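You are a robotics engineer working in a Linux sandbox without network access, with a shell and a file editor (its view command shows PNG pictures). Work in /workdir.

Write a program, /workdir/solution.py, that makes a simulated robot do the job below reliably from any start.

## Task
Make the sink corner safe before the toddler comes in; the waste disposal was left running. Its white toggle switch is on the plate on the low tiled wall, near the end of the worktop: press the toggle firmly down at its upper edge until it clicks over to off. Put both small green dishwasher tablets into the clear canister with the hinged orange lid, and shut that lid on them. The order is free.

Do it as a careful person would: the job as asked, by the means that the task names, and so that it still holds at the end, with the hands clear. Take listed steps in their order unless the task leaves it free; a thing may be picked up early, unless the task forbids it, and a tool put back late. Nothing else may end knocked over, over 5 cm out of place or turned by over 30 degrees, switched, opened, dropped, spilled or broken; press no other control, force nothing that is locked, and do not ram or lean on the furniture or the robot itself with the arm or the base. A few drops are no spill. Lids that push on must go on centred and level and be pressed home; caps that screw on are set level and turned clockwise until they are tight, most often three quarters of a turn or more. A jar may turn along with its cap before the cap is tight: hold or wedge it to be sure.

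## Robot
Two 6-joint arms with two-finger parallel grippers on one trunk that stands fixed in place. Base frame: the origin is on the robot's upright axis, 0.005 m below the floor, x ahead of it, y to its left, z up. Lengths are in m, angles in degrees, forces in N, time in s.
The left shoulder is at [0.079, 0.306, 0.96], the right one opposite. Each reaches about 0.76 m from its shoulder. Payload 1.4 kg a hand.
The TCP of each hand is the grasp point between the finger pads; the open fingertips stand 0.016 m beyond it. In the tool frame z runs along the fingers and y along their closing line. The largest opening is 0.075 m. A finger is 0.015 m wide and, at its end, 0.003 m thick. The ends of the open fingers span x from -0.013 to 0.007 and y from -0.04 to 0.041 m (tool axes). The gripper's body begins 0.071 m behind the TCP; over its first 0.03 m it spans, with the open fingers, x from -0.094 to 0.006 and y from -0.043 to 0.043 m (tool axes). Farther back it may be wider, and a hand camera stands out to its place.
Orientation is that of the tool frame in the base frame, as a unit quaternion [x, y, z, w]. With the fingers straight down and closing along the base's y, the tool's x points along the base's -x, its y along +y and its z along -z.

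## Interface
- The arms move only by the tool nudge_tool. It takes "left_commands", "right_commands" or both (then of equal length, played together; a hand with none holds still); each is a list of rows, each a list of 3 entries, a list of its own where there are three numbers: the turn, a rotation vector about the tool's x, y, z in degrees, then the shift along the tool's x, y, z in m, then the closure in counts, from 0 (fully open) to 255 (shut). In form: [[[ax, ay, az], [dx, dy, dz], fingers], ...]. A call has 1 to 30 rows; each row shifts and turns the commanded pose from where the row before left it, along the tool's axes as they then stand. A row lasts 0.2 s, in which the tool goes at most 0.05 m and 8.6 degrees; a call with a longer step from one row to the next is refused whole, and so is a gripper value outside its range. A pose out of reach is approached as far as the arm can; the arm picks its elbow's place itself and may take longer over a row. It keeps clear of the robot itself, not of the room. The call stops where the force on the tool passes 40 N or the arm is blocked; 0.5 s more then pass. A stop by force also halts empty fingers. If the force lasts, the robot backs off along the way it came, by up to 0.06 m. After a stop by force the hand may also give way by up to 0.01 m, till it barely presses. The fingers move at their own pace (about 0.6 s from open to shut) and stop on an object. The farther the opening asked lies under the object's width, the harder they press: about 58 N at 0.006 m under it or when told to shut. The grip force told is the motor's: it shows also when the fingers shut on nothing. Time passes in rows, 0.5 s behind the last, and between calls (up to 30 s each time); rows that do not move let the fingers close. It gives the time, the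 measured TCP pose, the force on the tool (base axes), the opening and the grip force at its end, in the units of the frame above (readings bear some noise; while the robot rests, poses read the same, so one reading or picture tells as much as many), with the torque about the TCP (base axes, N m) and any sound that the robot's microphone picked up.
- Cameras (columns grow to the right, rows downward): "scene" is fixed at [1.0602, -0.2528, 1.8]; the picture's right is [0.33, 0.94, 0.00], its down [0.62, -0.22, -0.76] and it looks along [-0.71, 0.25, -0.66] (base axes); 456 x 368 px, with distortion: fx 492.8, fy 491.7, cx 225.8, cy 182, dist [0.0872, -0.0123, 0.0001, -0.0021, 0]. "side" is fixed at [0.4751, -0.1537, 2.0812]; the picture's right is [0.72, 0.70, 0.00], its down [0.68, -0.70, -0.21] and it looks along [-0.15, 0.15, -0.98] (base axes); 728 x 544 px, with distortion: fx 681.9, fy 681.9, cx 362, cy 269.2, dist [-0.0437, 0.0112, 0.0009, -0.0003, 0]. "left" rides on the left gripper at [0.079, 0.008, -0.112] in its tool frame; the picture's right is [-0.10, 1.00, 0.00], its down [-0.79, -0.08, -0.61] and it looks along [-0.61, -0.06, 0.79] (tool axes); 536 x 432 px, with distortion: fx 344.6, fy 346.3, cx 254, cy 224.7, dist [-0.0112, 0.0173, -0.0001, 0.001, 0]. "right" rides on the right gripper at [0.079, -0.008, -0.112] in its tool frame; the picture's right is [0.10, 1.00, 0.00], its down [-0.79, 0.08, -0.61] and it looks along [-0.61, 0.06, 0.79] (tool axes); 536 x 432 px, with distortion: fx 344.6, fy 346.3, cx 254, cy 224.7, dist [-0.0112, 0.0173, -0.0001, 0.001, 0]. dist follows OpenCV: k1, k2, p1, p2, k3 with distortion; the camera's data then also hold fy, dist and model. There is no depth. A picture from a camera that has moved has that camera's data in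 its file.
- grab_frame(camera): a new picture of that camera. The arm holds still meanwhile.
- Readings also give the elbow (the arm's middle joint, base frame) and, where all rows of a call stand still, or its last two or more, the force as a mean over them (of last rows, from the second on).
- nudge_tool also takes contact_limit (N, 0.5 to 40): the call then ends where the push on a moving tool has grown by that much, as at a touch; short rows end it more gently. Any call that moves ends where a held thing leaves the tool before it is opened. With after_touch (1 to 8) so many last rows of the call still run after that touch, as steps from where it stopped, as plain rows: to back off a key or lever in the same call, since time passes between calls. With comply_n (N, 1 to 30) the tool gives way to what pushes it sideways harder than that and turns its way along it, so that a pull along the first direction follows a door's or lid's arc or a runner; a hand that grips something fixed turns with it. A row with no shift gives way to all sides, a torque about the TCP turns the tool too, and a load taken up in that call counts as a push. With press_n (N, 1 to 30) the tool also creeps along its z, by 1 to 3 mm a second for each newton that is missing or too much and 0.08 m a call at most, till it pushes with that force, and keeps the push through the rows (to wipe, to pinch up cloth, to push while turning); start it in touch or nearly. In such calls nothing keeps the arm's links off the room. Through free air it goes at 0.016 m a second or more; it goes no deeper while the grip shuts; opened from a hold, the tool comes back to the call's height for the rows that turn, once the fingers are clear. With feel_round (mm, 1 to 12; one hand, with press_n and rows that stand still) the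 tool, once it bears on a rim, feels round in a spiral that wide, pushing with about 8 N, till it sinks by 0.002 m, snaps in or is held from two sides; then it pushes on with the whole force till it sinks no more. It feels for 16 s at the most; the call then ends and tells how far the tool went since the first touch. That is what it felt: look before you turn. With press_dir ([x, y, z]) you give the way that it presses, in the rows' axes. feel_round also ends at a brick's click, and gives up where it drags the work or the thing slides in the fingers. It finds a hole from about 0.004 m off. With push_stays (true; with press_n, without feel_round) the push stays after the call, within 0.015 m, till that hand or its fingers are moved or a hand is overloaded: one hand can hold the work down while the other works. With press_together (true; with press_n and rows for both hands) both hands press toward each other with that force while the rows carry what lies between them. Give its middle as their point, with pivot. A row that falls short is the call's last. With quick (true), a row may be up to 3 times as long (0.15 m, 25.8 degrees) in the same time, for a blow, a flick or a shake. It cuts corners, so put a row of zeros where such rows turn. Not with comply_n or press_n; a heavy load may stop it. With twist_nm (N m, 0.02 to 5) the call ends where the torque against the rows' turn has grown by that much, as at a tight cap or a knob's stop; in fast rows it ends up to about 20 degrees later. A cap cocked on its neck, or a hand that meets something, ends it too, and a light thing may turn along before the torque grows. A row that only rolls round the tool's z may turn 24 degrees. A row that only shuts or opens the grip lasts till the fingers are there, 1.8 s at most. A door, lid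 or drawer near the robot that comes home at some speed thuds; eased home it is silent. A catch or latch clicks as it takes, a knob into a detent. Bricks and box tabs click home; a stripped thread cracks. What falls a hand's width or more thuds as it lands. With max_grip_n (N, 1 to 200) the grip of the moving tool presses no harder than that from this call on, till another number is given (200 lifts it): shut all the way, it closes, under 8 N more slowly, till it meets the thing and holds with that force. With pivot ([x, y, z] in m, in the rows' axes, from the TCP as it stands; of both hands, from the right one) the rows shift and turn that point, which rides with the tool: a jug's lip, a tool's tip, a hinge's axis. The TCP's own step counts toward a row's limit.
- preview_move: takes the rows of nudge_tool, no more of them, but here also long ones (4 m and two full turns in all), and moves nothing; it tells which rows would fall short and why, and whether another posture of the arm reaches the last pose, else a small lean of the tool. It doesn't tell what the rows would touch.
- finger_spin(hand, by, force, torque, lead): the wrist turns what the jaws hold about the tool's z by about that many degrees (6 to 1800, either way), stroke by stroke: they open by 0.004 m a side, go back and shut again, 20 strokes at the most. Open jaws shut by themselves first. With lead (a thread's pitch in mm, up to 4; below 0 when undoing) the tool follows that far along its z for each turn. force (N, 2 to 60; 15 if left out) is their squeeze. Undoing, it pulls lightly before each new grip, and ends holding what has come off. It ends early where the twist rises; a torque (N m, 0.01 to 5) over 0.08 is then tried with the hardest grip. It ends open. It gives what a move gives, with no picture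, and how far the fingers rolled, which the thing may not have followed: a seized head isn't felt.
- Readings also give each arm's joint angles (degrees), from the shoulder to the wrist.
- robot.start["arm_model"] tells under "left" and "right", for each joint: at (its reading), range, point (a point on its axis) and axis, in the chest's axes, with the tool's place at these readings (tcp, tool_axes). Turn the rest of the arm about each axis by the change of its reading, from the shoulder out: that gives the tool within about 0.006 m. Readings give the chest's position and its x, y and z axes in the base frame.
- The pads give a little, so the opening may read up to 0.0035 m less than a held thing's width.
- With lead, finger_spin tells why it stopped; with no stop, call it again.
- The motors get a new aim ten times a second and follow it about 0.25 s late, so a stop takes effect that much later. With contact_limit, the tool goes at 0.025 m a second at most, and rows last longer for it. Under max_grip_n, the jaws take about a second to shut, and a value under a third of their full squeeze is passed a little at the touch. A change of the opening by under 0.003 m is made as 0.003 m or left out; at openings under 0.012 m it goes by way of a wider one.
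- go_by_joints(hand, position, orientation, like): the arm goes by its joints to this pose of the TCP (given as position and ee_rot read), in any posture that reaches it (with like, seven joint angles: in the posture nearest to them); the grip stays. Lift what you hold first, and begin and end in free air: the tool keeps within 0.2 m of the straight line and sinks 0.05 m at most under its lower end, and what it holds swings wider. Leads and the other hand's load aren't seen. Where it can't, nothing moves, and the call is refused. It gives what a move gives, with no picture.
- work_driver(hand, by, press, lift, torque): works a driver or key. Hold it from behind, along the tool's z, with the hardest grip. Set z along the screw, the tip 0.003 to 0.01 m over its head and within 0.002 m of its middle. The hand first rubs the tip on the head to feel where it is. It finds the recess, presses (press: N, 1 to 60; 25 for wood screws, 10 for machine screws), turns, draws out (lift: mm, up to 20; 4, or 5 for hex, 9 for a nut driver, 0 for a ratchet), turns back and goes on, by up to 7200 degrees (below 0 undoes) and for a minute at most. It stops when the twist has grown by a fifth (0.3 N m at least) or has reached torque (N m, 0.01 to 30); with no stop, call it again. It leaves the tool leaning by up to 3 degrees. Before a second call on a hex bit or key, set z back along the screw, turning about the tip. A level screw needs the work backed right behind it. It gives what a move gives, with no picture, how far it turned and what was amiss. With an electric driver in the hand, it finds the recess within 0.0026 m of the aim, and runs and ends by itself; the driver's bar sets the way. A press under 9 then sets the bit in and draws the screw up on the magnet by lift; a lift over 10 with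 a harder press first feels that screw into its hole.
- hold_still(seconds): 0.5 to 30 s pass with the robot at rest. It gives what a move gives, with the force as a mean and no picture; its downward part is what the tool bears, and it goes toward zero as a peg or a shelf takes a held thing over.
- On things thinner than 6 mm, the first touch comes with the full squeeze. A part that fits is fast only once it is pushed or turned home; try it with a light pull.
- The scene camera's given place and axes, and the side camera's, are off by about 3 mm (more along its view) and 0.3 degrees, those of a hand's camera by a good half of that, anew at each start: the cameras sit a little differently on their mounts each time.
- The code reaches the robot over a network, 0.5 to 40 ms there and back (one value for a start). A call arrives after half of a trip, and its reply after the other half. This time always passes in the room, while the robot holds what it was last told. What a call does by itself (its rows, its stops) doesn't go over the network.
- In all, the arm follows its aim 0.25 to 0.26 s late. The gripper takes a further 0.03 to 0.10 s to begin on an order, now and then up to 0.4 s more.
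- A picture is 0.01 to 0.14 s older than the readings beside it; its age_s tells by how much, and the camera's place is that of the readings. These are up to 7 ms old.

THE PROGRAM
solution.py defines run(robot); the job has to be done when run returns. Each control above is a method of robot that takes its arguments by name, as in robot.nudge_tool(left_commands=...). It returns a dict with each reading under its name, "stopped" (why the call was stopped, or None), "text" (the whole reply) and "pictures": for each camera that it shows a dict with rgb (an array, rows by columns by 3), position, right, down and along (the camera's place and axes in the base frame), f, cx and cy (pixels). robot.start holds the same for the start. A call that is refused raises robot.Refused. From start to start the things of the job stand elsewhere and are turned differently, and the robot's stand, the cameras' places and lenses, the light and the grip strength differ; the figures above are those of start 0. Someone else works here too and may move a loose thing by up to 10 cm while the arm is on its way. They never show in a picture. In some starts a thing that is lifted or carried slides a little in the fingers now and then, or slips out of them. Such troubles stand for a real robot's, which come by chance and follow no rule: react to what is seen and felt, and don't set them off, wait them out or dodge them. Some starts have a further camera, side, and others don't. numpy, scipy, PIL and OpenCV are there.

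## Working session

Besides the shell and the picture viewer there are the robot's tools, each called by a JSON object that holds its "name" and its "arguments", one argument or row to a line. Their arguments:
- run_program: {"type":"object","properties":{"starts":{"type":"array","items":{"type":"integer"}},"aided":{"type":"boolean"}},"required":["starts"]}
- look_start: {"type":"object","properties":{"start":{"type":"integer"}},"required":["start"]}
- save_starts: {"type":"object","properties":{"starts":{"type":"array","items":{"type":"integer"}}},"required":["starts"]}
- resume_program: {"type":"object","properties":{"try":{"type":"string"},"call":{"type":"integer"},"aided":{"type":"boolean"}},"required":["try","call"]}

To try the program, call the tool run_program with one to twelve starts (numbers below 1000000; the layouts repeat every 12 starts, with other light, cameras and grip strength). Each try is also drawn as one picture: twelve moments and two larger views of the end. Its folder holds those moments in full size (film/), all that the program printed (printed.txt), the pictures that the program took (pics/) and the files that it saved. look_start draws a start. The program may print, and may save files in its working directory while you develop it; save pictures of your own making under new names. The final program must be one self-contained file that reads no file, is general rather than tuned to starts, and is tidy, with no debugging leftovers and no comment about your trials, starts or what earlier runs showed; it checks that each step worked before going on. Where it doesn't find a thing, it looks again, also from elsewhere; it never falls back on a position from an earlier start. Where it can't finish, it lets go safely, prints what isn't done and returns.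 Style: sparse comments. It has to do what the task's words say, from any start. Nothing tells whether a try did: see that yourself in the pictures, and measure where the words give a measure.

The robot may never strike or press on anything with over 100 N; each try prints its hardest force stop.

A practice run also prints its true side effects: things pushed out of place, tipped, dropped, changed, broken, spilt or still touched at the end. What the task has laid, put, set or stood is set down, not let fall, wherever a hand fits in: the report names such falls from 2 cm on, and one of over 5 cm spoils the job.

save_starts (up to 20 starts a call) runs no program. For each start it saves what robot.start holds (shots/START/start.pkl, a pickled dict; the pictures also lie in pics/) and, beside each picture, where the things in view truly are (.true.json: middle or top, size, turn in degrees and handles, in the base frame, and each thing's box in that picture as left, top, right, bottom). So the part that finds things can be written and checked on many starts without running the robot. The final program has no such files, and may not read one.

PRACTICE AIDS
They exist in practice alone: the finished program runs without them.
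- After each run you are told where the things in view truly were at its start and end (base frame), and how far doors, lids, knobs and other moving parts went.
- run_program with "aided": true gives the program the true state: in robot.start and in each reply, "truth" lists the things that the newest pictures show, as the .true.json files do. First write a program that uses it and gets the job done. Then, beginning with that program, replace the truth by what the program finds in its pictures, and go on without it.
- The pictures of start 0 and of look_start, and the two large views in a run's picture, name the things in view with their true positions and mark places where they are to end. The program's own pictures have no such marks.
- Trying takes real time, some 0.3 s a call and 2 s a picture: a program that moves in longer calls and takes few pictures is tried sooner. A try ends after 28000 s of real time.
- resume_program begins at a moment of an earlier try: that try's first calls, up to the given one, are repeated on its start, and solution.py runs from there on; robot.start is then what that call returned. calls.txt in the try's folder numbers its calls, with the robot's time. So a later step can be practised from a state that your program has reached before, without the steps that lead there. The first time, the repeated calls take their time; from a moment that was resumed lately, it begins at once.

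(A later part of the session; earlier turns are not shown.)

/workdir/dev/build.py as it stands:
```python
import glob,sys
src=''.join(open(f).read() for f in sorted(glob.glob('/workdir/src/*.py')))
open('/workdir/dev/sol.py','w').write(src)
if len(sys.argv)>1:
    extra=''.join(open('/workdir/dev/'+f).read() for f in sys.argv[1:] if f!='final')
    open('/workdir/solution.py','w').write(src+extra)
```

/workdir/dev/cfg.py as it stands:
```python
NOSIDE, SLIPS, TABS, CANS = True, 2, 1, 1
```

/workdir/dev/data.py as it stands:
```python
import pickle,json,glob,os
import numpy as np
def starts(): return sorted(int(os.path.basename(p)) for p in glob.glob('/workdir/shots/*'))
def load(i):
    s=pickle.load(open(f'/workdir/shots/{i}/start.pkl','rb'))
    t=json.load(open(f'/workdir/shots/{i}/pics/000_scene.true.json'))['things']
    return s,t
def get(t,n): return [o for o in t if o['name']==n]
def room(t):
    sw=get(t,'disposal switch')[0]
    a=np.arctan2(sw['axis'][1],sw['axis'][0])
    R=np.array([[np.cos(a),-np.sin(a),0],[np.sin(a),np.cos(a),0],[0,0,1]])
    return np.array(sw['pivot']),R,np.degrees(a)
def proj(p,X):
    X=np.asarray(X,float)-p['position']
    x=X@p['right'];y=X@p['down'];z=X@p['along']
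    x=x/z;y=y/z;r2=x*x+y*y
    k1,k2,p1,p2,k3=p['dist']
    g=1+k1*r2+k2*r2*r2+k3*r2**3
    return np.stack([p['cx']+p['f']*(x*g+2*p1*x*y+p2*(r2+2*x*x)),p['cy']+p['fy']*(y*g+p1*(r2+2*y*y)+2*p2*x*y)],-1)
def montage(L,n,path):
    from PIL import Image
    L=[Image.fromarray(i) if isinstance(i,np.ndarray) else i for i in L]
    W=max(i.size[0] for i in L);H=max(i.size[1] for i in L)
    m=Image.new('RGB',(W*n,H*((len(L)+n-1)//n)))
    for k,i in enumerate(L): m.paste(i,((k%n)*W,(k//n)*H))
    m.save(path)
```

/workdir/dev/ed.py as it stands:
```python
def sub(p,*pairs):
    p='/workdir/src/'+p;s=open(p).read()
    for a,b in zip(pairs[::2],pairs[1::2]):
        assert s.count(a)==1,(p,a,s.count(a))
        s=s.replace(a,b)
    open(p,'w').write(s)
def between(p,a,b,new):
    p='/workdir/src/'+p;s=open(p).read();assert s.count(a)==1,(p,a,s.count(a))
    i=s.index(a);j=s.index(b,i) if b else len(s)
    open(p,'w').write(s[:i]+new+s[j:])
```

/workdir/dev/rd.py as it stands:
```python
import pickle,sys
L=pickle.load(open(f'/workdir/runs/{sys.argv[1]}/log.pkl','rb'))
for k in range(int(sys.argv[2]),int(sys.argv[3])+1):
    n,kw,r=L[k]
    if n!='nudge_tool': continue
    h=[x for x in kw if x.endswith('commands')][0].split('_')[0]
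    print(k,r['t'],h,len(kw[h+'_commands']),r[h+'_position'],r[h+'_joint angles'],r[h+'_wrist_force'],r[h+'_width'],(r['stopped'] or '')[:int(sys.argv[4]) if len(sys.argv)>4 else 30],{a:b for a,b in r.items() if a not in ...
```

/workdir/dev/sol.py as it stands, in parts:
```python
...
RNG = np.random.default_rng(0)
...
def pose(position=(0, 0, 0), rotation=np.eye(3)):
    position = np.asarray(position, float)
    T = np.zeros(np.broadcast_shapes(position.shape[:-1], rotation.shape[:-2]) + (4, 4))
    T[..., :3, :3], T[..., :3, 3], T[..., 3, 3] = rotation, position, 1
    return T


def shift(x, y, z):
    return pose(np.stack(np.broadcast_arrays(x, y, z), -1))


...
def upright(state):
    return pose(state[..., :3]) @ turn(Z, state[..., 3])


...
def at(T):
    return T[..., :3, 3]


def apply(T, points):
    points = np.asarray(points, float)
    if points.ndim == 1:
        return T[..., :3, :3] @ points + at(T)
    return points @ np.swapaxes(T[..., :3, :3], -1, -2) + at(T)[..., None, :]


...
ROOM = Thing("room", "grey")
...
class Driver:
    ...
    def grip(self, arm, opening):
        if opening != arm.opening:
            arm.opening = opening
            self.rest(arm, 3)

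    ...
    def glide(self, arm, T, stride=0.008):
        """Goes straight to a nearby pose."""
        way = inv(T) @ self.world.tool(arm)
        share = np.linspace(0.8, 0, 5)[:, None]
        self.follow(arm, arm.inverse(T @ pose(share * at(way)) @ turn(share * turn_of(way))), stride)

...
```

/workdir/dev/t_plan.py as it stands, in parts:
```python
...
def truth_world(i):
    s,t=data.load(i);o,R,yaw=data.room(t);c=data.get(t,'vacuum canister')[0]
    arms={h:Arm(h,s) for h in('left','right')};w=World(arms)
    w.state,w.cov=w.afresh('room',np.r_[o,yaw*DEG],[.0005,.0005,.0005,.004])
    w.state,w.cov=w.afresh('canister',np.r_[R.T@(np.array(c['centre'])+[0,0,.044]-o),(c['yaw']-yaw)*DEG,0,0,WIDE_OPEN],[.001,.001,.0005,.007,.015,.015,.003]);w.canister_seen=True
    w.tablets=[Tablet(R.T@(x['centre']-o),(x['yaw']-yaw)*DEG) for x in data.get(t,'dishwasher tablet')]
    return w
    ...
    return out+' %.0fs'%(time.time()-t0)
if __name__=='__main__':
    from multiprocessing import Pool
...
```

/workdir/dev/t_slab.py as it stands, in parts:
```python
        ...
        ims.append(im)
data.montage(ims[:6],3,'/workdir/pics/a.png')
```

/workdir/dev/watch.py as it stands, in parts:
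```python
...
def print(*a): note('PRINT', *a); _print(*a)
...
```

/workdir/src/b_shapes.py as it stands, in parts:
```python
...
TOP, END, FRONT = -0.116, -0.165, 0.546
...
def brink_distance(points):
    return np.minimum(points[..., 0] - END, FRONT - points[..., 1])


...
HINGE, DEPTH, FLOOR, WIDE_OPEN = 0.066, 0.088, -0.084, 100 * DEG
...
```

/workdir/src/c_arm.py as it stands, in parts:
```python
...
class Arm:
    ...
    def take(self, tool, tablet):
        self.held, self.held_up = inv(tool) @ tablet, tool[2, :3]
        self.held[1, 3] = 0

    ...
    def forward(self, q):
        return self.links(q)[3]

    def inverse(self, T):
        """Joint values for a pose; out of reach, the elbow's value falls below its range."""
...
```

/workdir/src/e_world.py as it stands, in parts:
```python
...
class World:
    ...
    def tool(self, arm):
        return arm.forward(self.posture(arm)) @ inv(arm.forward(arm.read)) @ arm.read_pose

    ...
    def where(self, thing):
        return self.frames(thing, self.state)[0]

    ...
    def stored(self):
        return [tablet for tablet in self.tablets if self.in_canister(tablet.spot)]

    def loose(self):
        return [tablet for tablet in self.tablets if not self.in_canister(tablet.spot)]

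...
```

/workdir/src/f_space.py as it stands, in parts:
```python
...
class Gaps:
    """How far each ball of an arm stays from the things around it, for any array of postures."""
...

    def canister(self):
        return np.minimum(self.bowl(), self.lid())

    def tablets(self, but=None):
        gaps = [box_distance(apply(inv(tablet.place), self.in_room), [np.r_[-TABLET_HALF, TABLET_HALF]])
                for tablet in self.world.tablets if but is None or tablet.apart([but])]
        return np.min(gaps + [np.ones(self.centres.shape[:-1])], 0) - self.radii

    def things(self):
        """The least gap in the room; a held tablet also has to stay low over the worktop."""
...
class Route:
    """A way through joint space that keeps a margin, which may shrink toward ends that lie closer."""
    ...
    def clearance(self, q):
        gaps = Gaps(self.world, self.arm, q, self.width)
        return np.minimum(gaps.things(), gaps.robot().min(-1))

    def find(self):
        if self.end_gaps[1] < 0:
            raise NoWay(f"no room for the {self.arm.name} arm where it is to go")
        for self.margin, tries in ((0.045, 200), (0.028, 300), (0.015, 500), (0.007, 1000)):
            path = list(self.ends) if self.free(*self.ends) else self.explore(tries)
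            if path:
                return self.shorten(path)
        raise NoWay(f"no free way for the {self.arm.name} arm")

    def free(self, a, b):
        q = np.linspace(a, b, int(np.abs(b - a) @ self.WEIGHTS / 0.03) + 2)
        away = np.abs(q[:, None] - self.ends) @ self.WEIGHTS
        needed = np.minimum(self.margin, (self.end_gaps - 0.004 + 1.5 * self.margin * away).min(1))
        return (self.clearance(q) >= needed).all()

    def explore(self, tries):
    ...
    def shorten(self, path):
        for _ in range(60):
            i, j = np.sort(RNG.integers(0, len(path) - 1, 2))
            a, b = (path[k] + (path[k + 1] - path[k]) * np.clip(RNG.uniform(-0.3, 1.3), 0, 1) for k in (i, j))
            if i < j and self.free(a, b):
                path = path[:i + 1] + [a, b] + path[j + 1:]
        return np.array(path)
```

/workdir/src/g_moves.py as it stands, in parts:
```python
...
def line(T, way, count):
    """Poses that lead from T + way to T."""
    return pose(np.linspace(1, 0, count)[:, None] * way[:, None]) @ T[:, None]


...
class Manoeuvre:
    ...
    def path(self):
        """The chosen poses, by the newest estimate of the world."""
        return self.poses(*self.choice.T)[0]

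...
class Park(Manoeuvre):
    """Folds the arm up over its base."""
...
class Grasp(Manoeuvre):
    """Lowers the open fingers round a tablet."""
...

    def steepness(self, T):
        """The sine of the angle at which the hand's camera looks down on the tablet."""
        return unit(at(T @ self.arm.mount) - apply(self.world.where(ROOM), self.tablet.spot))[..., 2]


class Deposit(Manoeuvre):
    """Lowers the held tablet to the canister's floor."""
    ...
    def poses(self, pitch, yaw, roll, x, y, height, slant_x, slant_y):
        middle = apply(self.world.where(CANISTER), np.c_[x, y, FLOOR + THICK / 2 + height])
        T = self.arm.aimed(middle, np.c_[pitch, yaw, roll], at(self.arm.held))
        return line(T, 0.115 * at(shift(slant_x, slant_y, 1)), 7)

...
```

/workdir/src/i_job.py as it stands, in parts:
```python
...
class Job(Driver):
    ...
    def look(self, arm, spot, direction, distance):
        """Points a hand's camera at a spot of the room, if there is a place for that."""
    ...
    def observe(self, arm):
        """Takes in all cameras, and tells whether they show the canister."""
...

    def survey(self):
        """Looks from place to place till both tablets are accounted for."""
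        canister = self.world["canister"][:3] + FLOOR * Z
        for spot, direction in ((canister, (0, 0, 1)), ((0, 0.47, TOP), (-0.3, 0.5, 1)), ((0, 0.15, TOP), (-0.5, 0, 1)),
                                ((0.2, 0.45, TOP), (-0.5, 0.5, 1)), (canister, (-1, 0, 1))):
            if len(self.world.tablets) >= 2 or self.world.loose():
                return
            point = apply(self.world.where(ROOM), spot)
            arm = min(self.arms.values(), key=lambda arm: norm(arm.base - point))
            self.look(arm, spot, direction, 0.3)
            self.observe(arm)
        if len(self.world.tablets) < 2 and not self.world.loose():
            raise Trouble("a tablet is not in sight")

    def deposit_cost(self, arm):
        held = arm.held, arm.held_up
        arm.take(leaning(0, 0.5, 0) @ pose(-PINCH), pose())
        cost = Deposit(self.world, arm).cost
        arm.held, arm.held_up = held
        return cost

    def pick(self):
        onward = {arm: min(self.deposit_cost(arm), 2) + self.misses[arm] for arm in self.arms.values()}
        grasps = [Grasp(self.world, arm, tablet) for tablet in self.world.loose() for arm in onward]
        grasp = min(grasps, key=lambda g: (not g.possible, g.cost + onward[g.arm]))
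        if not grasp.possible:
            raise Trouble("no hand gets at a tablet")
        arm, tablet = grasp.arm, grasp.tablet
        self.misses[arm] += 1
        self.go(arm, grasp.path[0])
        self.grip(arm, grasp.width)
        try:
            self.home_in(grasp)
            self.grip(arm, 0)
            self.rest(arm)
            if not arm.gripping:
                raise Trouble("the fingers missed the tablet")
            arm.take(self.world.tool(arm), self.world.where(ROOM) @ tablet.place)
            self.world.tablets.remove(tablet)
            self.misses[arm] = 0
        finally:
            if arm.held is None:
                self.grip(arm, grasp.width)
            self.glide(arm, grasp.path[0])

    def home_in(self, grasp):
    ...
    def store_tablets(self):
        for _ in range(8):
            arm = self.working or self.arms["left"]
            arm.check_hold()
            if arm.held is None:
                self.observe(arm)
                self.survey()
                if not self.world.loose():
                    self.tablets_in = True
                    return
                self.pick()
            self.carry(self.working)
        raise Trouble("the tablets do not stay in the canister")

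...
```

```bash
cd /workdir && cat > /tmp/e4.py <<'E'
import sys; sys.path.insert(0,'/workdir/dev')
from ed import *
sub('f_space.py','''                return self.shorten(path)
''','''                path = self.shorten(path)
                return path if self.arm.held is None else self.lower(path)
''','''        away = np.abs(q[:, None] - self.ends) @ self.WEIGHTS
        needed = np.minimum(self.margin, (self.end_gaps - 0.004 + 1.5 * self.margin * away).min(1))
        return (self.clearance(q) >= needed).all()
''','''        return self.spare(q, self.margin).min() >= 0

    def spare(self, q, most):
        away = np.abs(q[..., None, :] - self.ends) @ self.WEIGHTS
        return self.clearance(q) - np.minimum(most, (self.end_gaps - 0.004 + 1.5 * self.margin * away).min(-1))
''','''        return np.array(path)
''','''        return np.array(path)

    def drop_risk(self, T):
        """Grows with the length of a carry, its height and its nearness to the worktop's brink."""
        held = at(inv(self.world.where(ROOM)) @ T @ self.arm.held)
        bounce = 0.01 + 0.6 * np.abs(held[..., 2] - TOP)
        risk = bounce + np.exp(-np.maximum(brink_distance(held), 0) / bounce)
        return np.sum(risk[..., 1:] * np.hypot(norm(np.diff(held, axis=-2), axis=-1), 0.004), -1)

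    def lower(self, path):
        length = np.r_[0, np.cumsum(np.abs(np.diff(path, axis=0)) @ self.WEIGHTS + 1e-9)]
        share = np.linspace(0, 1, 40)
        q = np.transpose([np.interp(share * length[-1], length, joint) for joint in path.T])
        slack, spare = np.minimum(self.arm.slack(q) - 0.01, 0.1), np.minimum(self.spare(q, 0.03), 0) - 1e-4
        for _ in range(50):
            middle, span = RNG.uniform([0, 0.1], [1, 0.5], (80, 1, 2)).transpose(2, 0, 1)
            bump = np.exp(-((share - middle) / span) ** 2) * np.tanh(10 * share * (1 - share))
            T = pose(bump[..., None] * RNG.normal(0, RNG.uniform(0.005, 0.03), (80, 1, 3))) @ self.arm.forward(q)
            gain = self.drop_risk(self.arm.forward(q)) - self.drop_risk(T)
            trials = self.arm.inverse(T[np.argsort(-gain)[:max(1, (gain > 0).sum()):2]])
            good = ((self.arm.slack(trials) >= slack) & (self.spare(trials, 0.03) >= spare)).all(1)
            if good.any() and gain.max() > 0:
                q = trials[good.argmax()]
        return q
''')
sub('g_moves.py','line(T, 0.115 * at(shift(slant_x, slant_y, 1)), 7)','line(T, (0.12 - height[:, None]) * at(shift(slant_x, slant_y, 1)), 7)',
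'''    def steepness(self''','''    def lifted(self):
        """A free pose a little higher up, if possible farther from the worktop's brink."""
        room, spot = self.world.where(ROOM), self.tablet.spot
        inward = np.clip([END + 0.08 - spot[0], spot[1] + 0.08 - FRONT, 0], 0, 0.03) * [1, -1, 0]
        for way in (inward, 0.4 * inward, 0):
            T = pose(room[:3, :3] @ (way + 0.038 * Z)) @ self.path[-1]
            q = self.arm.inverse(T)
            if self.arm.slack(q) > 0.05 and Gaps(self.world, self.arm, q, self.arm.width).things() > 0.02:
                return T
        return self.path[0]

    def steepness(self''')
sub('i_job.py','''            arm.take(self.world.tool(arm), self.world.where(ROOM) @ tablet.place)
            self.world.tablets.remove(tablet)
            self.misses[arm] = 0
        finally:
            if arm.held is None:
                self.grip(arm, grasp.width)
            self.glide(arm, grasp.path[0])
''','''        except Trouble:
            self.grip(arm, grasp.width)
            self.glide(arm, grasp.path[0])
            raise
        arm.take(self.world.tool(arm), self.world.where(ROOM) @ tablet.place)
        self.world.tablets.remove(tablet)
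        self.misses[arm] = 0
        self.glide(arm, grasp.lifted())
''')
between('i_job.py','    def survey(self','    def deposit_cost','''    def survey(self):
        """Looks from place to place till a loose tablet is found or both are known to be stored."""
        world = self.world
        canister = world["canister"][:3] + FLOOR * Z
        places = [(canister, (0, 0, 1)), ((0, 0.47, TOP), (-0.3, 0.5, 1)), ((0, 0.15, TOP), (-0.5, 0, 1)),
                  ((0.2, 0.45, TOP), (-0.5, 0.5, 1)), (canister, (-1, 0, 1))]
        for choose in (min, max, min):
            for spot, direction in places:
                if len(world.tablets) >= 2 or world.loose():
                    return
                point = apply(world.where(ROOM), spot)
                arm = choose(self.arms.values(), key=lambda arm: norm(arm.base - point))
                if self.look(arm, spot, RNG.normal(direction, 0.15), 0.3):
                    self.observe(arm)

''')
sub('i_job.py','self.tablets_in = True','self.tablets_in = len(self.world.stored()) >= 2')
E
python3 /tmp/e4.py; export OMP_NUM_THREADS=1 OPENBLAS_NUM_THREADS=1; python3 dev/build.py; cd dev; cat > t_carry.py <<'E'
from t_plan import *
def one(i):
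    w=truth_world(i);A=list(w.arms.values());out=[]
    for a in A: a.home=a.inverse(Park(w,a).path[0]);a.read=a.home
    for t in list(w.tablets):
        g=min((Grasp(w,a,t) for a in A),key=lambda g:g.cost);a=g.arm
        a.take(g.path[-1],w.where(ROOM)@t.place);w.tablets.remove(t);a.width=.03
        a.read=a.inverse(g.lifted());d=Deposit(w,a)
        if d.possible:
            r=Route(w,a,a.inverse(d.path[0]),.03);low=r.lower;r.lower=lambda p:p;t0=time.time();p=r.find();t1=time.time();q=low(p);t2=time.time()
            p=np.linspace(p[:-1],p[1:],8,axis=1).reshape(-1,6)
            H=[at(inv(w.where(ROOM))@a.forward(x)@a.held) for x in(p,q)]
            out.append((H,t.spot,w['canister'],t1-t0,t2-t1,r.margin))
        a.held=None;a.read=a.home
    return out
if __name__=='__main__':
    from multiprocessing import Pool
    L=[]
    for o in Pool(2).map(one,range(12)):
        im=np.full((330,260,3),255,np.uint8);f=lambda P:np.int32(np.c_[(P[:,0]+.2)*500,(P[:,1]-.12)*500])
        cv2.polylines(im,[f(np.array([[END,0],[END,FRONT],[.4,FRONT]]))],0,(0,0,0))
        for H,s,c,a,b,m in o:
            print('%.1f %.1f %d'%(a,b,m*1e3),end=' | ')
            cv2.polylines(im,[f(apply(upright(c),[[0,.17,0],[0,.065,0],[.06,.065,0],[.06,-.065,0],[-.06,-.065,0],[-.06,.065,0],[0,.065,0]]))],0,(255,128,0))
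            for h,col in zip(H,((200,200,200),(0,0,255))):
                cv2.polylines(im,[f(np.r_[[s],h])],0,col);l=np.r_[0,np.cumsum(norm(np.diff(h[:,:2],axis=0),axis=1))]
                cv2.polylines(im,[np.int32(np.c_[l*400,329-(h[:,2]-TOP)*400])],0,col)
        L.append(im)
    data.montage(L,6,'/workdir/pics/a.png')
E
python3 t_carry.py
```

```text
1.1 1.1 28 | 0.8 1.0 28 | 0.1 0.9 45 | 0.1 0.8 45 | 0.8 1.1 28 | 0.8 1.1 28 | 0.8 1.1 28 | 0.8 0.8 28 | 0.3 1.0 45 | 0.1 0.7 45 | 0.1 1.0 45 | 0.1 0.8 45 | 0.1 1.0 45 | 0.1 1.0 45 | 0.2 1.0 45 | 0.1 0.9 45 | 1.4 1.0 15 | 0.3 0.9 45 | 0.5 1.1 45 | 0.2 0.9 45 | 0.1 1.0 45 | 0.1 0.8 45 | 0.1 1.0 45 | 0.1 0.9 45 | 
```

View /workdir/pics/a.png

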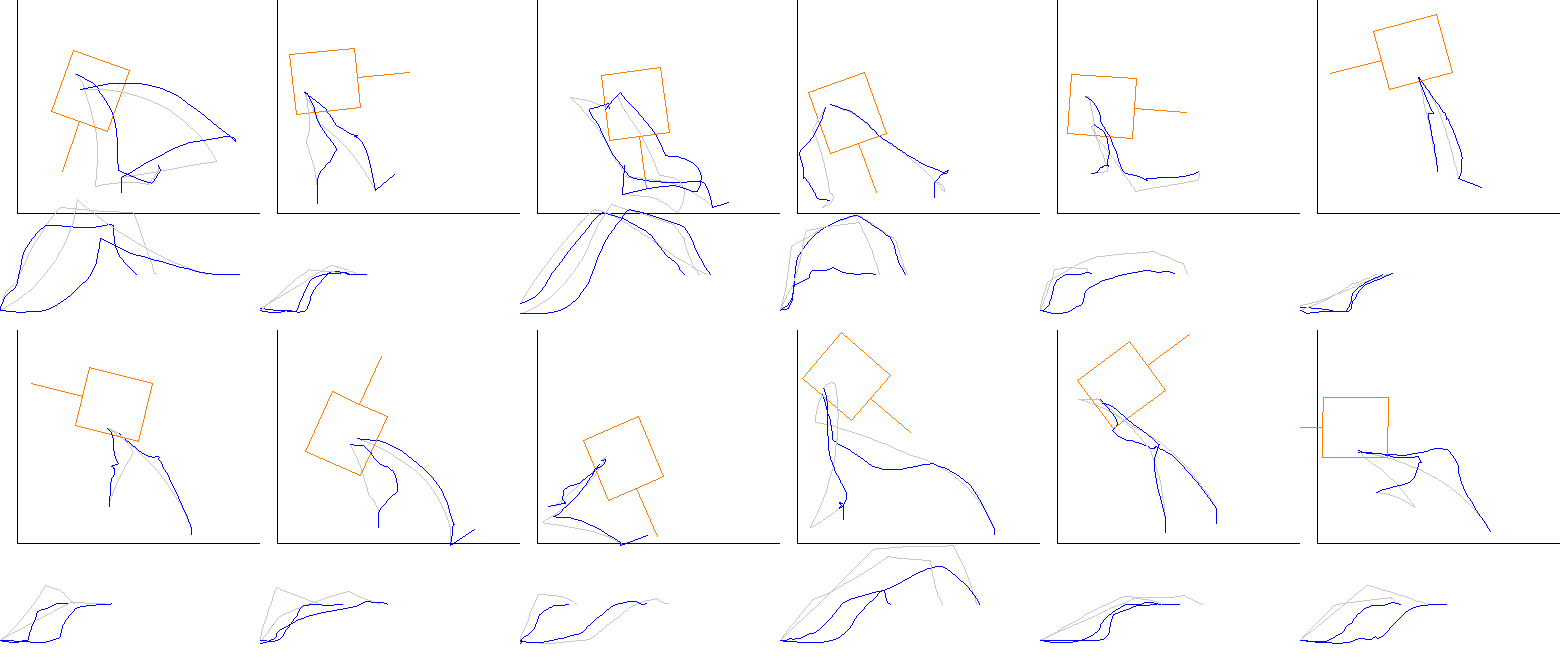

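```bash
cd /workdir && cat > /tmp/e5.py <<'E'
import sys; sys.path.insert(0,'/workdir/dev')
from ed import *
between('g_moves.py','''        for way in (inward, 0.4''','''    def steepness''','''        back = apply(inv(room), at(self.path[0])) - apply(inv(room), at(self.path[-1]))
        for way in (inward, 0, 0.5 * back + inward, 0.5 * back):
            T = pose(room[:3, :3] @ (way * (X + Y) + 0.038 * Z)) @ self.path[-1]
            q = self.arm.inverse(T)
            if self.arm.slack(q) > 0.03 and Gaps(self.world, self.arm, q, self.arm.width).things() > 0.014:
                return T
        return self.path[0]

''')
E
python3 /tmp/e5.py; echo 'NOSIDE, SLIPS, TABS, CANS = True, 0, 0, 3' > dev/cfg.py; python3 dev/build.py shim.py watch.py upset.py cfg.py; python3 dev/rd.py 015_start44 259 261 | cut -c1-600
```

```text
259 411.4 right 9 [0.3343, -0.2151, 1.2787] [19.8, -24.9, 0.0, 78.8, 53.6, 92.0, -9.1] [0.1, 2.4, 0.9] 0.0749  {}
260 413.8 right 9 [0.2521, -0.271, 1.3372] [8.5, -47.0, 0.0, 90.2, 41.7, 88.7, -4.4] [0.6, -1.0, 0.6] 0.0749  {}
261 415.8 right 9 [0.2301, -0.3137, 1.3104] [-8.2, -59.1, 0.0, 104.7, 33.9, 86.5, 0.4] [0.8, -0.8, -2.3] 0.0749  {'right hand out of reach, approached as far as the arm can': "row 7 (row 7: the arm can't take that pose from this posture; short by 0.007 m and 1.0 degrees)"}
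```

{"name": "run_program", "arguments": {
  "starts": [39,41,43,47],
  "aided": true
}}

```text
start 39: the program ran to its end; ended at 335 s after 214 calls; force stops 0; side effects: none; picture: runs/016_start39/film.png
truly, at the start (base frame, m): disposal switch middle [0.551, -0.315, 1.027], turned to 40.0 degrees (shut 0.0, open 40.0); dishwasher tablet middle [0.671, 0.185, 0.916], turned 34.0 degrees; vacuum canister middle [0.508, 0.021, 0.957], turned -29.0 degrees; dishwasher tablet middle [0.46, 0.196, 0.916], turned -150.0 degrees; vacuum canister lid middle [0.55, 0.099, 1.066], turned to 100.0 degrees (shut 0.0, open 100.0); vacuum canister pump middle [0.585, 0.161, 1.039], slid to -0.0 (shut 0.0, open 0.03); vacuum indicator peg middle [0.526, 0.129, 1.093], slid to -0.0 (shut 0.0, open 0.01); vacuum canister release button middle [0.588, 0.092, 1.094], slid to -0.0 (shut 0.0, open 0.004); drying mat middle [0.596, -0.018, 0.911], its own corners [[0.782, -0.121, 0.913], [0.773, 0.074, 0.913], [0.452, 0.09, 0.911], [0.405, -0.096, 0.911]], 92% lying open
truly, at the end (base frame, m): disposal switch middle [0.551, -0.315, 1.019], turned to -0.0 degrees (shut 0.0, open 40.0); dishwasher tablet middle [0.51, 0.008, 0.943], turned 48.0 degrees; vacuum canister middle [0.508, 0.02, 0.957], turned -29.0 degrees; dishwasher tablet middle [0.503, 0.011, 0.929], turned 145.0 degrees; vacuum canister lid middle [0.506, 0.018, 1.012], turned to -0.0 degrees (shut 0.0, open 100.0); vacuum canister pump middle [0.512, 0.028, 1.087], slid to -0.0 (shut 0.0, open 0.03); vacuum indicator peg middle [0.46, 0.009, 1.021], slid to -0.0 (shut 0.0, open 0.01); shelf riser middle [0.473, -0.482, 1.223], turned 89.0 degrees; vacuum canister release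 button middle [0.524, -0.026, 1.019], slid to -0.0 (shut 0.0, open 0.004); pill bottle middle [0.462, -0.439, 1.358], turned 104.0 degrees; medicine basket middle [0.473, -0.482, 1.385], turned 89.0 degrees; pill bottle middle [0.507, -0.44, 1.366], turned 110.0 degrees; pill bottle middle [0.457, -0.486, 1.376], turned 89.0 degrees; travel tumbler middle [0.613, -0.504, 1.218], turned 89.0 degrees; pill bottle middle [0.501, -0.487, 1.361], turned 114.0 degrees; pill bottle cap middle [0.462, -0.439, 1.395], turned 104.0 degrees
truly, parts that move: disposal switch turns from 0 (shut) to 40 (open) degrees: 40 at the start, -0 to 40 on the way, -0 at the end; vacuum canister lid turns from 0 (shut) to 100 (open) degrees: 100 at the start, -0 to 100 on the way, -0 at the end; vacuum canister pump slides from 0 (shut) to 30 (open) mm: -0 at the start, -0 to -0 on the way, -0 at the end; vacuum indicator peg slides from 0 (shut) to 10 (open) mm: -0 at the start, -0 to -0 on the way, -0 at the end; vacuum canister release button slides from 0 (shut) to 4 (open) mm: -0 at the start, -0 to -0 on the way, -0 at the end
   heard 69 click
store_tablets: the canister has moved
shut_lid: the canister has moved
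shut_lid: the canister has moved
   heard 197 thud

start 41: the program ran to its end; ended at 509 s after 339 calls; force stops 0; side effects: none; picture: runs/016_start41/film.png
truly, at the start (base frame, m): disposal switch middle [0.551, -0.308, 1.032], turned to 40.0 degrees (shut 0.0, open 40.0); dishwasher tablet middle [0.654, 0.191, 0.921], turned 33.0 degrees; vacuum canister middle [0.549, -0.096, 0.961], turned 82.0 degrees; dishwasher tablet middle [0.571, 0.15, 0.921], turned 12.0 degrees; vacuum canister lid middle [0.462, -0.089, 1.07], turned to 100.0 degrees (shut 0.0, open 100.0); dishwasher start button middle [0.415, 0.204, 0.789], slid to -0.0 (shut 0.0, open 0.002); vacuum canister pump middle [0.391, -0.078, 1.044], slid to -0.0 (shut 0.0, open 0.03); vacuum indicator peg middle [0.442, -0.124, 1.096], slid to -0.0 (shut 0.0, open 0.01); dishwasher program dial middle [0.69, 0.246, 0.795], turned to 0.0 degrees (shut 0.0, open 240.0); vacuum canister release button middle [0.454, -0.053, 1.1], slid to -0.0 (shut 0.0, open 0.004); drying mat middle [0.558, -0.009, 0.916], its own corners [[0.75, -0.1, 0.918], [0.74, 0.094, 0.918], [0.364, 0.072, 0.916], [0.403, -0.126, 0.916]], 96% lying open
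truly, at the end (base frame, m): disposal switch middle [0.551, -0.308, 1.024], turned to -0.0 degrees (shut 0.0, open 40.0); dishwasher tablet middle [0.576, -0.108, 0.945], turned 81.0 degrees; vacuum canister middle [0.55, -0.097, 0.961], turned 82.0 degrees; dishwasher tablet middle [0.579, -0.116, 0.929], turned -31.0 degrees; vacuum canister lid middle [0.552, -0.1, 1.015], turned to -0.0 degrees (shut 0.0, open 100.0); vacuum canister pump middle [0.539, -0.102, 1.09], slid to -0.0 (shut 0.0, open 0.03); vacuum indicator peg middle [0.577, -0.14, 1.023], slid to -0.0 (shut 0.0, open 0.01); shelf riser middle [0.497, -0.484, 1.228], turned 97.0 degrees; pill bottle middle [0.48, -0.443, 1.363], turned 112.0 degrees; medicine basket middle [0.497, -0.484, 1.39], turned 97.0 degrees; vacuum canister release button middle [0.587, -0.069, 1.024], slid to -0.0 (shut 0.0, open 0.004); drying mat middle [0.558, -0.009, 0.916], its own corners [[0.75, -0.1, 0.918], [0.74, 0.094, 0.918], [0.364, 0.072, 0.916], [0.403, -0.126, 0.916]], 96% lying open; pill bottle middle [0.525, -0.438, 1.371], turned 118.0 degrees; pill bottle middle [0.482, -0.49, 1.381], turned 97.0 degrees; pill bottle cap middle [0.48, -0.443, 1.4], turned 112.0 degrees; travel tumbler middle [0.638, -0.487, 1.223], turned 97.0 degrees
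truly, parts that move: disposal switch turns from 0 (shut) to 40 (open) degrees: 40 at the start, -0 to 40 on the way, -0 at the end; vacuum canister lid turns from 0 (shut) to 100 (open) degrees: 100 at the start, -0 to 100 on the way, -0 at the end; dishwasher start button slides from 0 (shut) to 2 (open) mm: -0 at the start, -0 to -0 on the way, -0 at the end; vacuum canister pump slides from 0 (shut) to 30 (open) mm: -0 at the start, -0 to -0 on the way, -0 at the end; vacuum indicator peg slides from 0 (shut) to 10 (open) mm: -0 at the start, -0 to -0 on the way, -0 at the end; dishwasher program dial turns from 0 (shut) to 240 (open) degrees: 0 at the start, 0 to 0 on the way, 0 at the end; vacuum canister release button slides from 0 (shut) to 4 (open) mm: -0 at the start, -0 to -0 on the way, -0 at the end
   heard 68 click
store_tablets: the canister has moved
store_tablets: the canister has moved
   heard 319 thud

start 43: the program ran to its end; ended at 327 s after 204 calls; force stops 0; side effects: none; picture: runs/016_start43/film.png
truly, at the start (base frame, m): disposal switch middle [0.495, -0.325, 1.027], turned to 40.0 degrees (shut 0.0, open 40.0); dishwasher tablet middle [0.699, 0.192, 0.915], turned 121.0 degrees; vacuum canister middle [0.452, -0.011, 0.956], turned -153.0 degrees; dishwasher tablet middle [0.507, 0.179, 0.915], turned -119.0 degrees; vacuum canister lid middle [0.492, -0.089, 1.066], turned to 100.0 degrees (shut 0.0, open 100.0); dishwasher start button middle [0.395, 0.195, 0.784], slid to -0.0 (shut 0.0, open 0.002); dishwasher program dial middle [0.673, 0.218, 0.79], turned to 0.0 degrees (shut 0.0, open 240.0); drying mat middle [0.519, -0.027, 0.911], its own corners [[0.717, -0.116, 0.912], [0.692,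 0.081, 0.912], [0.347, 0.068, 0.91], [0.342, -0.128, 0.911]], 95% lying open; pacifier middle [0.669, -0.049, 0.932], turned 105.0 degrees
truly, at the end (base frame, m): disposal switch middle [0.495, -0.325, 1.018], turned to -0.0 degrees (shut 0.0, open 40.0); dishwasher tablet middle [0.473, -0.036, 0.926], turned 127.0 degrees; vacuum canister middle [0.452, -0.01, 0.956], turned -153.0 degrees; dishwasher tablet middle [0.461, -0.002, 0.926], turned -140.0 degrees; vacuum canister lid middle [0.45, -0.007, 1.011], turned to -0.0 degrees (shut 0.0, open 100.0); vacuum canister pump middle [0.456, -0.018, 1.086], slid to -0.0 (shut 0.0, open 0.03); vacuum indicator peg middle [0.469, 0.036, 1.02], slid to -0.0 (shut 0.0, open 0.01); vacuum canister release button middle [0.405, 0.003, 1.018], slid to -0.0 (shut 0.0, open 0.004); pill bottle middle [0.415, -0.455, 1.357], turned 108.0 degrees; pill bottle middle [0.461, -0.453, 1.365], turned 114.0 degrees; shelf riser middle [0.429, -0.497, 1.222], turned 93.0 degrees; pill bottle cap middle [0.415, -0.455, 1.395], turned 108.0 degrees; medicine basket middle [0.429, -0.497, 1.384], turned 93.0 degrees; pill bottle cap middle [0.461, -0.453, 1.41], turned 114.0 degrees; pill bottle middle [0.413, -0.502, 1.375], turned 93.0 degrees; pill bottle middle [0.458, -0.5, 1.36], turned 118.0 degrees
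truly, parts that move: disposal switch turns from 0 (shut) to 40 (open) degrees: 40 at the start, -0 to 40 on the way, -0 at the end; vacuum canister lid turns from 0 (shut) to 100 (open) degrees: 100 at the start, -0 to 100 on the way, -0 at the end; dishwasher start button slides from 0 (shut) to 2 (open) mm: -0 at the start, -0 to -0 on the way, -0 at the end; dishwasher program dial turns from 0 (shut) to 240 (open) degrees: 0 at the start, 0 to 0 on the way, 0 at the end; vacuum canister pump slides from 0 (shut) to 30 (open) mm: -0 at the start, -0 to -0 on the way, -0 at the end; dishwasher power button slides from 0 (shut) to 2 (open) mm: -0 at the start, -0 to -0 on the way, -0 at the end; vacuum canister release button slides from 0 (shut) to 4 (open) mm: -0 at the start, -0 to -0 on the way, -0 at the end; vacuum indicator peg slides from 0 (shut) to 10 (open) mm: -0 at the start, -0 to -0 on the way, -0 at the end
   heard 61 click
store_tablets: the canister has moved
store_tablets: the canister has moved
store_tablets: the canister has moved
   heard 186 thud

start 47: the program ran to its end; ended at 514 s after 330 calls; force stops 1, the hardest at 40 N; side effects: none; picture: runs/016_start47/film.png
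truly, at the start (base frame, m): disposal switch middle [0.643, -0.313, 1.041], turned to 40.0 degrees (shut 0.0, open 40.0); dishwasher tablet middle [0.827, 0.197, 0.93], turned 150.0 degrees; vacuum canister middle [0.555, -0.013, 0.971], turned 92.0 degrees; dishwasher tablet middle [0.6, 0.121, 0.93], turned 125.0 degrees; vacuum canister lid middle [0.467, -0.017, 1.079], turned to 100.0 degrees (shut 0.0, open 100.0); dishwasher start button middle [0.574, 0.212, 0.798], slid to -0.0 (shut 0.0, open 0.002); vacuum canister pump middle [0.395, -0.019, 1.053], slid to -0.0 (shut 0.0, open 0.03); drying mat middle [0.679, -0.013, 0.925], its own corners [[0.864, -0.125, 0.927], [0.872, 0.074, 0.927], [0.501, 0.076, 0.925], [0.498, -0.106, 0.927]], 96% lying open; cocoa tin middle [0.024, -0.593, 1.032], turned -153.0 degrees
truly, at the end (base frame, m): disposal switch middle [0.643, -0.313, 1.033], turned to -0.0 degrees (shut 0.0, open 40.0); dishwasher tablet middle [0.587, -0.014, 0.955], turned 102.0 degrees; vacuum canister middle [0.556, -0.013, 0.971], turned 92.0 degrees; dishwasher tablet middle [0.588, -0.02, 0.94], turned 100.0 degrees; vacuum canister lid middle [0.559, -0.013, 1.025], turned to -0.0 degrees (shut 0.0, open 100.0); shelf riser middle [0.567, -0.48, 1.237], turned 90.0 degrees; vacuum canister pump middle [0.547, -0.014, 1.101], slid to -0.0 (shut 0.0, open 0.03); vacuum canister release button middle [0.588, 0.024, 1.032], slid to -0.0 (shut 0.0, open 0.004); vacuum indicator peg middle [0.59, -0.048, 1.035], slid to -0.0 (shut 0.0, open 0.01); pill bottle middle [0.555, -0.438, 1.372], turned 105.0 degrees; medicine basket middle [0.567, -0.48, 1.399], turned 90.0 degrees; pill bottle middle [0.551, -0.484, 1.39], turned 89.0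 degrees; pill bottle middle [0.601, -0.438, 1.38], turned 111.0 degrees; pill bottle cap middle [0.555, -0.438, 1.409], turned 105.0 degrees; pill bottle middle [0.595, -0.484, 1.375], turned 115.0 degrees; travel tumbler middle [0.707, -0.501, 1.232], turned 90.0 degrees
truly, parts that move: disposal switch turns from 0 (shut) to 40 (open) degrees: 40 at the start, -0 to 40 on the way, -0 at the end; vacuum canister lid turns from 0 (shut) to 100 (open) degrees: 100 at the start, -0 to 100 on the way, -0 at the end; dishwasher start button slides from 0 (shut) to 2 (open) mm: -0 at the start, -0 to -0 on the way, -0 at the end; vacuum canister pump slides from 0 (shut) to 30 (open) mm: -0 at the start, -0 to -0 on the way, -0 at the end; dishwasher program dial turns from 0 (shut) to 240 (open) degrees: 0 at the start, 0 to 0 on the way, 0 at the end; vacuum canister release button slides from 0 (shut) to 4 (open) mm: -0 at the start, -0 to -0 on the way, -0 at the end; vacuum indicator peg slides from 0 (shut) to 10 (open) mm: -0 at the start, -0 to -0 on the way, -0 at the end
   heard 69 click
switch_off: the right arm did not get there: stopped in row 5 (right hand): the force on the tool passed its limit at 40 N (the readings are from after the stop); the commanded pose is now the measured one
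switch_off: the right arm did not get there: stopped in row 5 (right hand): the arm was blocked (hand on something outside); the commanded pose is now the measured one
switch_off: the right arm did not get there: stopped in row 5 (right hand): the arm was blocked (hand on something outside); the commanded pose is now the measured one
   heard 260 thud
switch_off: the right arm did not get there: stopped in row 5 (right hand): the arm was blocked (hand on something outside); the commanded pose is now the measured one
Not done: the waste disposal is not switched off
```

```bash
cd /workdir && grep -n -A34 "plan Flick left" runs/016_start47/notes.txt | head -48 | cut -c1-170; python3 dev/rd.py 016_start47 60 92 | cut -c1-150
```

```text
12: 47    75 plan Flick left 99.0
13- 47    75 plan Flick right 0.0 [2.055, 0.772, -0.005, 0.007] [0.  0.  0.  0.  0.  0.1 0. ]
14- 55    84   see room ok sup 67 sh 0.62 sur 4 [67.]
15- 56    88   grip right 0 0.0 
16- 59    93   settled [1, 0, 0] trim [-0.1  0.7 -0.4  0.1 -0.2  0.1]
17- 60    93   see room ok sup 52 sh 0.64 sur 1 [52.]
18- 60    93   settled [0, -1, 0] trim [-0.1  0.7 -0.4  0.1 -0.2  0.1]
19- 69   107 PRINT    heard 69 click
20- 71   112 PRINT switch_off: the right arm did not get there: stopped in row 5 (right hand): the force on the tool passed its limit at 40 N (the readings are from after
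21: 71   112 plan Flick left 99.0
22- 71   112 plan Flick right 0.0 [2.044, 0.773, -0.006, 0.007] [0.  0.  0.  0.  0.  0.1 0. ]
23- 75   115   see room ok sup 67 sh 0.61 sur 0 [67.]
24- 75   115   grip right 0 0.0 
25- 80   122   settled [1, -1, -1] trim [-0.  -0.2  0.5 -1.7  1.8 -0.1]
26- 81   122   see room ok sup 55 sh 0.65 sur 3 [55.]
27- 82   123   settled [-1, 1, 0] trim [-0.1  0.   0.1 -1.7  1.8  0.1]
28-105   162 PRINT switch_off: the right arm did not get there: stopped in row 5 (right hand): the arm was blocked (hand on something outside); the commanded pose is now 
29:105   162 plan Flick left 99.0
30-105   162 plan Flick right 0.0 [2.043, 0.772, -0.007, 0.007] [0.  0.  0.  0.  0.  0.1 0. ]
31-109   165   see room ok sup 67 sh 0.63 sur 1 [67.]
32-109   165   grip right 0 0.0 
33-115   173   settled [0, 1, -1] trim [-0.  -2.7  2.4 -4.3  2.4 -0.5]
34-116   173   see room ok sup 54 sh 0.64 sur 0 [54.]
35-117   174   settled [0, 0, -1] trim [-0.1 -2.6  2.2 -4.2  2.4 -0.5]
36-141   216 PRINT switch_off: the right arm did not get there: stopped in row 5 (right hand): the arm was blocked (hand on something outside); the commanded pose is now 
37-143   216   see room ok sup 65 sh 0.63 sur 1 [65.]
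38-143   216   see canister ok sup 42 sh 0.49 sur 0 [42.  0.] at [-89, 307, -22] yaw 92 lid 100.0 err [3, 0, 0] truelid 100.0
39-143   216     tablet? scene [180, 521, -109] sup 28 sh 0.55 up 1
40-143   216     tablet? scene [-47, 443, -109] sup 28 sh 0.54 up 1
41-143   216 observed True loose [[180, 521, -109], [-47, 443, -109]] stored []
42-143   216 plan Deposit left 1.8 [2.415, 0.367, 0.766, -0.006, -0.029, 0.021, -0.372, 0.636] [0.3 0.9 0.5 0.  0.  0.3 0.6 0.4 0.  0.2]
43-143   216 plan Deposit right 1.9 [2.449, -0.418, -0.843, 0.006, -0.027, 0.022, -0.35, -0.646] [0.3 0.8 0.6 0.  0.  0.3 0.6 0.5 0.  0.2]
44-143   216 plan Grasp left 2.6 [3.253, 1.421, 0.103, -0.006, 1.09] [1.  0.5 0.  0.  0.  0.1 0.2 0.4 0.5 0.6 0.2 0.  0.6 0.2 0.2]
45-143   216 plan Grasp right 99.0
46-143   216 plan Grasp left 0.0 [-3.154, 0.676, -0.014, -0.001, 0.673] [0.  0.  0.  0.  0.  0.  0.  0.1 0.1 0.1 0.  0.  0.  0.1 0. ]
47-143   216 plan Grasp right 2.6 [-1.986, 1.082, -0.059, -0.004, 1.03] [0.5 0.  0.  1.  0.  0.5 0.8 0.2 0.3 0.4 0.  0.  0.3 0.2 0. ]
48-155   239   grip left 56 56.2 
49-157   241   settled [0, -1, 1] trim [ 0.3  0.2  0.1 -0.7  0.4 -0.4]
50-159   241   see room ok sup 69 sh 0.76 sur 1 [69.]
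51-159   241   see canister ok sup 54 sh 0.42 sur 2 [43. 10.] at [-89, 308, -23] yaw 92 lid 100.0 err [2, 0, -1] truelid 100.0
52-159   241   see tablet ok sup 30 sh 0.62 sur 1 [30.] at [-48, 446, -109] in tool [5, 0, 78]
53-163   248   settled [1, 0, 1] trim [ 0.3  0.6 -0.7 -0.4 -0.4 -1. ]
54-164   248   see tablet ok sup 27 sh 0.58 sur 0 [27.] at [-48, 444, -109] in tool [1, -3, 36]
55-165   250   settled [-1, 1, 2] trim [ 0.3  0.6 -0.7 -0.4 -0.4 -1. ]
56-166   250   see tablet ok sup 26 sh 0.56 sur 0 [26.] at [-47, 444, -109] in tool [1, 0, 16]
57-167   253   grip left 0 25.4 true tablet in tool [-2, 1, 16]
58-169   257 plan Deposit left 1.4 [2.381, 0.412, 0.759, -0.01, -0.028, 0.017, -0.309, 0.65] [0.3 0.8 0.4 0.  0.  0.3 0.4 0.3 0.  0.2]
59-178   266   see room ok sup 89 sh 0.74 sur 0 [89.]
61 95.2 right 8 [0.6442, -0.3082, 1.0502] [12.4, 44.5, 0.0, 50.5, 31.1, 146.7, 12.1] [6.0, 2.8, 4.8] 0.0  {}
62 96.8 right 5 [0.6445, -0.3078, 1.0495] [12.5, 44.2, 0.0, 51.2, 30.5, 146.6, 12.6] [-1.3, -0.7, 1.6] 0.0  {}
63 98.3 right 5 [0.6445, -0.307, 1.0491] [12.5, 44.2, 0.0, 51.1, 30.8, 146.3, 12.5] [-0.6, -1.0, 3.8] 0.0  {}
64 99.8 right 5 [0.6449, -0.3073, 1.0485] [12.4, 44.3, 0.0, 50.8, 31.1, 146.0, 12.8] [-0.9, -0.4, 5.2] 0.0  {}
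65 101.3 right 5 [0.6448, -0.3074, 1.048] [12.4, 44.0, 0.0, 51.7, 30.2, 146.0, 12.4] [5.6, 3.5, 9.7] 0.0  {}
66 103.0 right 5 [0.6448, -0.3071, 1.0474] [12.3, 44.5, 0.0, 50.5, 31.6, 145.8, 12.5] [-7.2, -1.7, 5.6] 0.0  {}
67 104.5 right 5 [0.6447, -0.3065, 1.0468] [12.4, 44.4, 0.0, 50.9, 31.1, 145.9, 12.5] [-1.9, -0.2, 10.3] 0.0  {}
68 106.1 right 5 [0.6444, -0.3068, 1.0463] [12.4, 44.2, 0.0, 51.4, 30.8, 145.9, 12.4] [-1.6, -1.3, 11.0] 0.0  {}
69 107.4 right 5 [0.6453, -0.3048, 1.0448] [12.7, 44.5, 0.0, 51.6, 30.1, 146.6, 13.0] [-0.2, -0.5, 0.8] 0.0 stopped in row 5 (right hand): {'heard': '
70 109.8 right 9 [0.6395, -0.3046, 1.0617] [12.5, 45.7, 0.0, 43.6, 39.7, 144.6, 12.6] [-5.3, -1.0, -1.9] 0.0  {'stops so far': '1, the hardest at 40 N
71 112.3 right 10 [0.6117, -0.2714, 1.0681] [16.9, 43.0, 0.0, 45.1, 47.1, 147.5, 17.6] [-4.3, -2.5, -4.4] 0.0  {'stops so far': '1, the hardest at 40 
73 114.2 right 4 [0.6097, -0.272, 1.0715] [16.9, 41.6, 0.0, 47.1, 45.6, 147.7, 17.7] [-9.4, -5.7, -5.6] 0.0  {'stops so far': '1, the hardest at 40 N'
74 115.2 right 2 [0.6098, -0.2717, 1.0733] [16.9, 41.6, 0.0, 46.7, 45.8, 147.7, 17.8] [-1.2, -2.2, -0.9] 0.0  {'stops so far': '1, the hardest at 40 N
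76 118.2 right 10 [0.6369, -0.3025, 1.0649] [12.8, 44.6, 0.0, 45.0, 39.0, 144.9, 12.6] [-4.3, -0.6, -1.0] 0.0  {'stops so far': '1, the hardest at 40 
77 119.1 right 2 [0.6417, -0.3038, 1.0659] [12.7, 45.1, 0.0, 44.9, 37.2, 145.1, 12.4] [1.7, 0.7, 2.0] 0.0  {'stops so far': '1, the hardest at 40 N'}
78 120.1 right 2 [0.6414, -0.3051, 1.0608] [12.6, 45.0, 0.0, 46.1, 36.4, 145.3, 12.0] [3.6, 2.1, 2.5] 0.0  {'stops so far': '1, the hardest at 40 N'}
79 121.0 right 2 [0.6409, -0.3067, 1.0624] [12.5, 45.2, 0.0, 45.6, 36.6, 145.9, 12.0] [-4.3, -0.4, -2.8] 0.0  {'stops so far': '1, the hardest at 40 N
80 122.0 right 2 [0.641, -0.3063, 1.0638] [12.6, 45.1, 0.0, 45.5, 36.6, 146.0, 12.0] [-2.0, -1.4, -1.3] 0.0  {'stops so far': '1, the hardest at 40 N'
82 123.3 right 2 [0.6416, -0.3065, 1.0643] [12.6, 45.1, 0.0, 45.5, 36.3, 146.0, 12.0] [0.7, 0.7, -0.4] 0.0  {'stops so far': '1, the hardest at 40 N'}
83 125.5 right 8 [0.6441, -0.3075, 1.0448] [12.4, 44.3, 0.0, 51.7, 30.4, 146.2, 12.1] [1.4, 0.6, 0.7] 0.0  {'stops so far': '1, the hardest at 40 N'}
84 127.0 right 5 [0.6434, -0.3073, 1.0444] [12.5, 44.1, 0.0, 52.2, 30.1, 146.4, 12.2] [1.7, 0.7, 3.2] 0.0  {'stops so far': '1, the hardest at 40 N'}
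85 128.6 right 5 [0.6431, -0.307, 1.0441] [12.5, 44.2, 0.0, 52.0, 30.6, 146.2, 12.4] [1.9, 0.9, 3.8] 0.0  {'stops so far': '1, the hardest at 40 N'}
86 130.1 right 5 [0.6434, -0.3068, 1.043] [12.5, 44.0, 0.0, 52.4, 30.3, 146.1, 12.6] [-6.3, -1.9, 1.2] 0.0  {'stops so far': '1, the hardest at 40 N'}
87 131.6 right 5 [0.6435, -0.3064, 1.0425] [12.5, 44.2, 0.0, 52.1, 30.6, 146.1, 12.3] [-4.8, -1.7, 2.4] 0.0  {'stops so far': '1, the hardest at 40 N'
88 133.2 right 5 [0.6435, -0.3061, 1.0421] [12.5, 43.7, 0.0, 53.4, 29.2, 146.1, 12.0] [-2.6, 0.0, 5.5] 0.0  {'stops so far': '1, the hardest at 40 N'}
89 134.7 right 5 [0.6435, -0.3059, 1.0416] [12.5, 43.8, 0.0, 53.3, 29.3, 146.0, 12.1] [0.5, 0.1, 8.1] 0.0  {'stops so far': '1, the hardest at 40 N'}
90 136.2 right 5 [0.6435, -0.3062, 1.0413] [12.5, 43.9, 0.0, 53.1, 29.6, 146.0, 12.2] [1.6, 0.8, 10.0] 0.0  {'stops so far': '1, the hardest at 40 N'}
91 137.8 right 5 [0.6431, -0.3055, 1.0407] [12.6, 44.2, 0.0, 52.5, 30.4, 146.0, 12.3] [0.9, -0.4, 11.5] 0.0  {'stops so far': '1, the hardest at 40 N'
92 139.3 right 5 [0.6427, -0.3059, 1.0397] [12.6, 43.7, 0.0, 53.7, 29.3, 146.0, 12.0] [3.1, 0.8, 14.0] 0.0  {'stops so far': '1, the hardest at 40 N'}
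```

```bash
cd /workdir && ls runs/016_start47/pics | grep png | sed -n 18,40p | tr '\n' ' '; cat dev/m.py
```

```text
049_right.png 050_scene.png 053_right.png 054_scene.png 056_scene.png 058_scene.png 061_right.png 067_right.png 082_scene.png 085_right.png 092_right.png 122_scene.png 125_right.png 133_right.png 163_scene.png 164_right.png 165_scene.png 167_scene.png 173_scene.png 179_scene.png 180_left.png 185_left.png 187_left.png import sys;sys.path.insert(0,'/workdir/dev')
import data,numpy as np
from PIL import Image
d=sys.argv[1];n=int(sys.argv[2])
data.montage([np.array(Image.open(f'/workdir/runs/{d}/pics/{f}.png').convert('RGB')) for f in sys.argv[3:]],n,'/workdir/pics/a.png')
```

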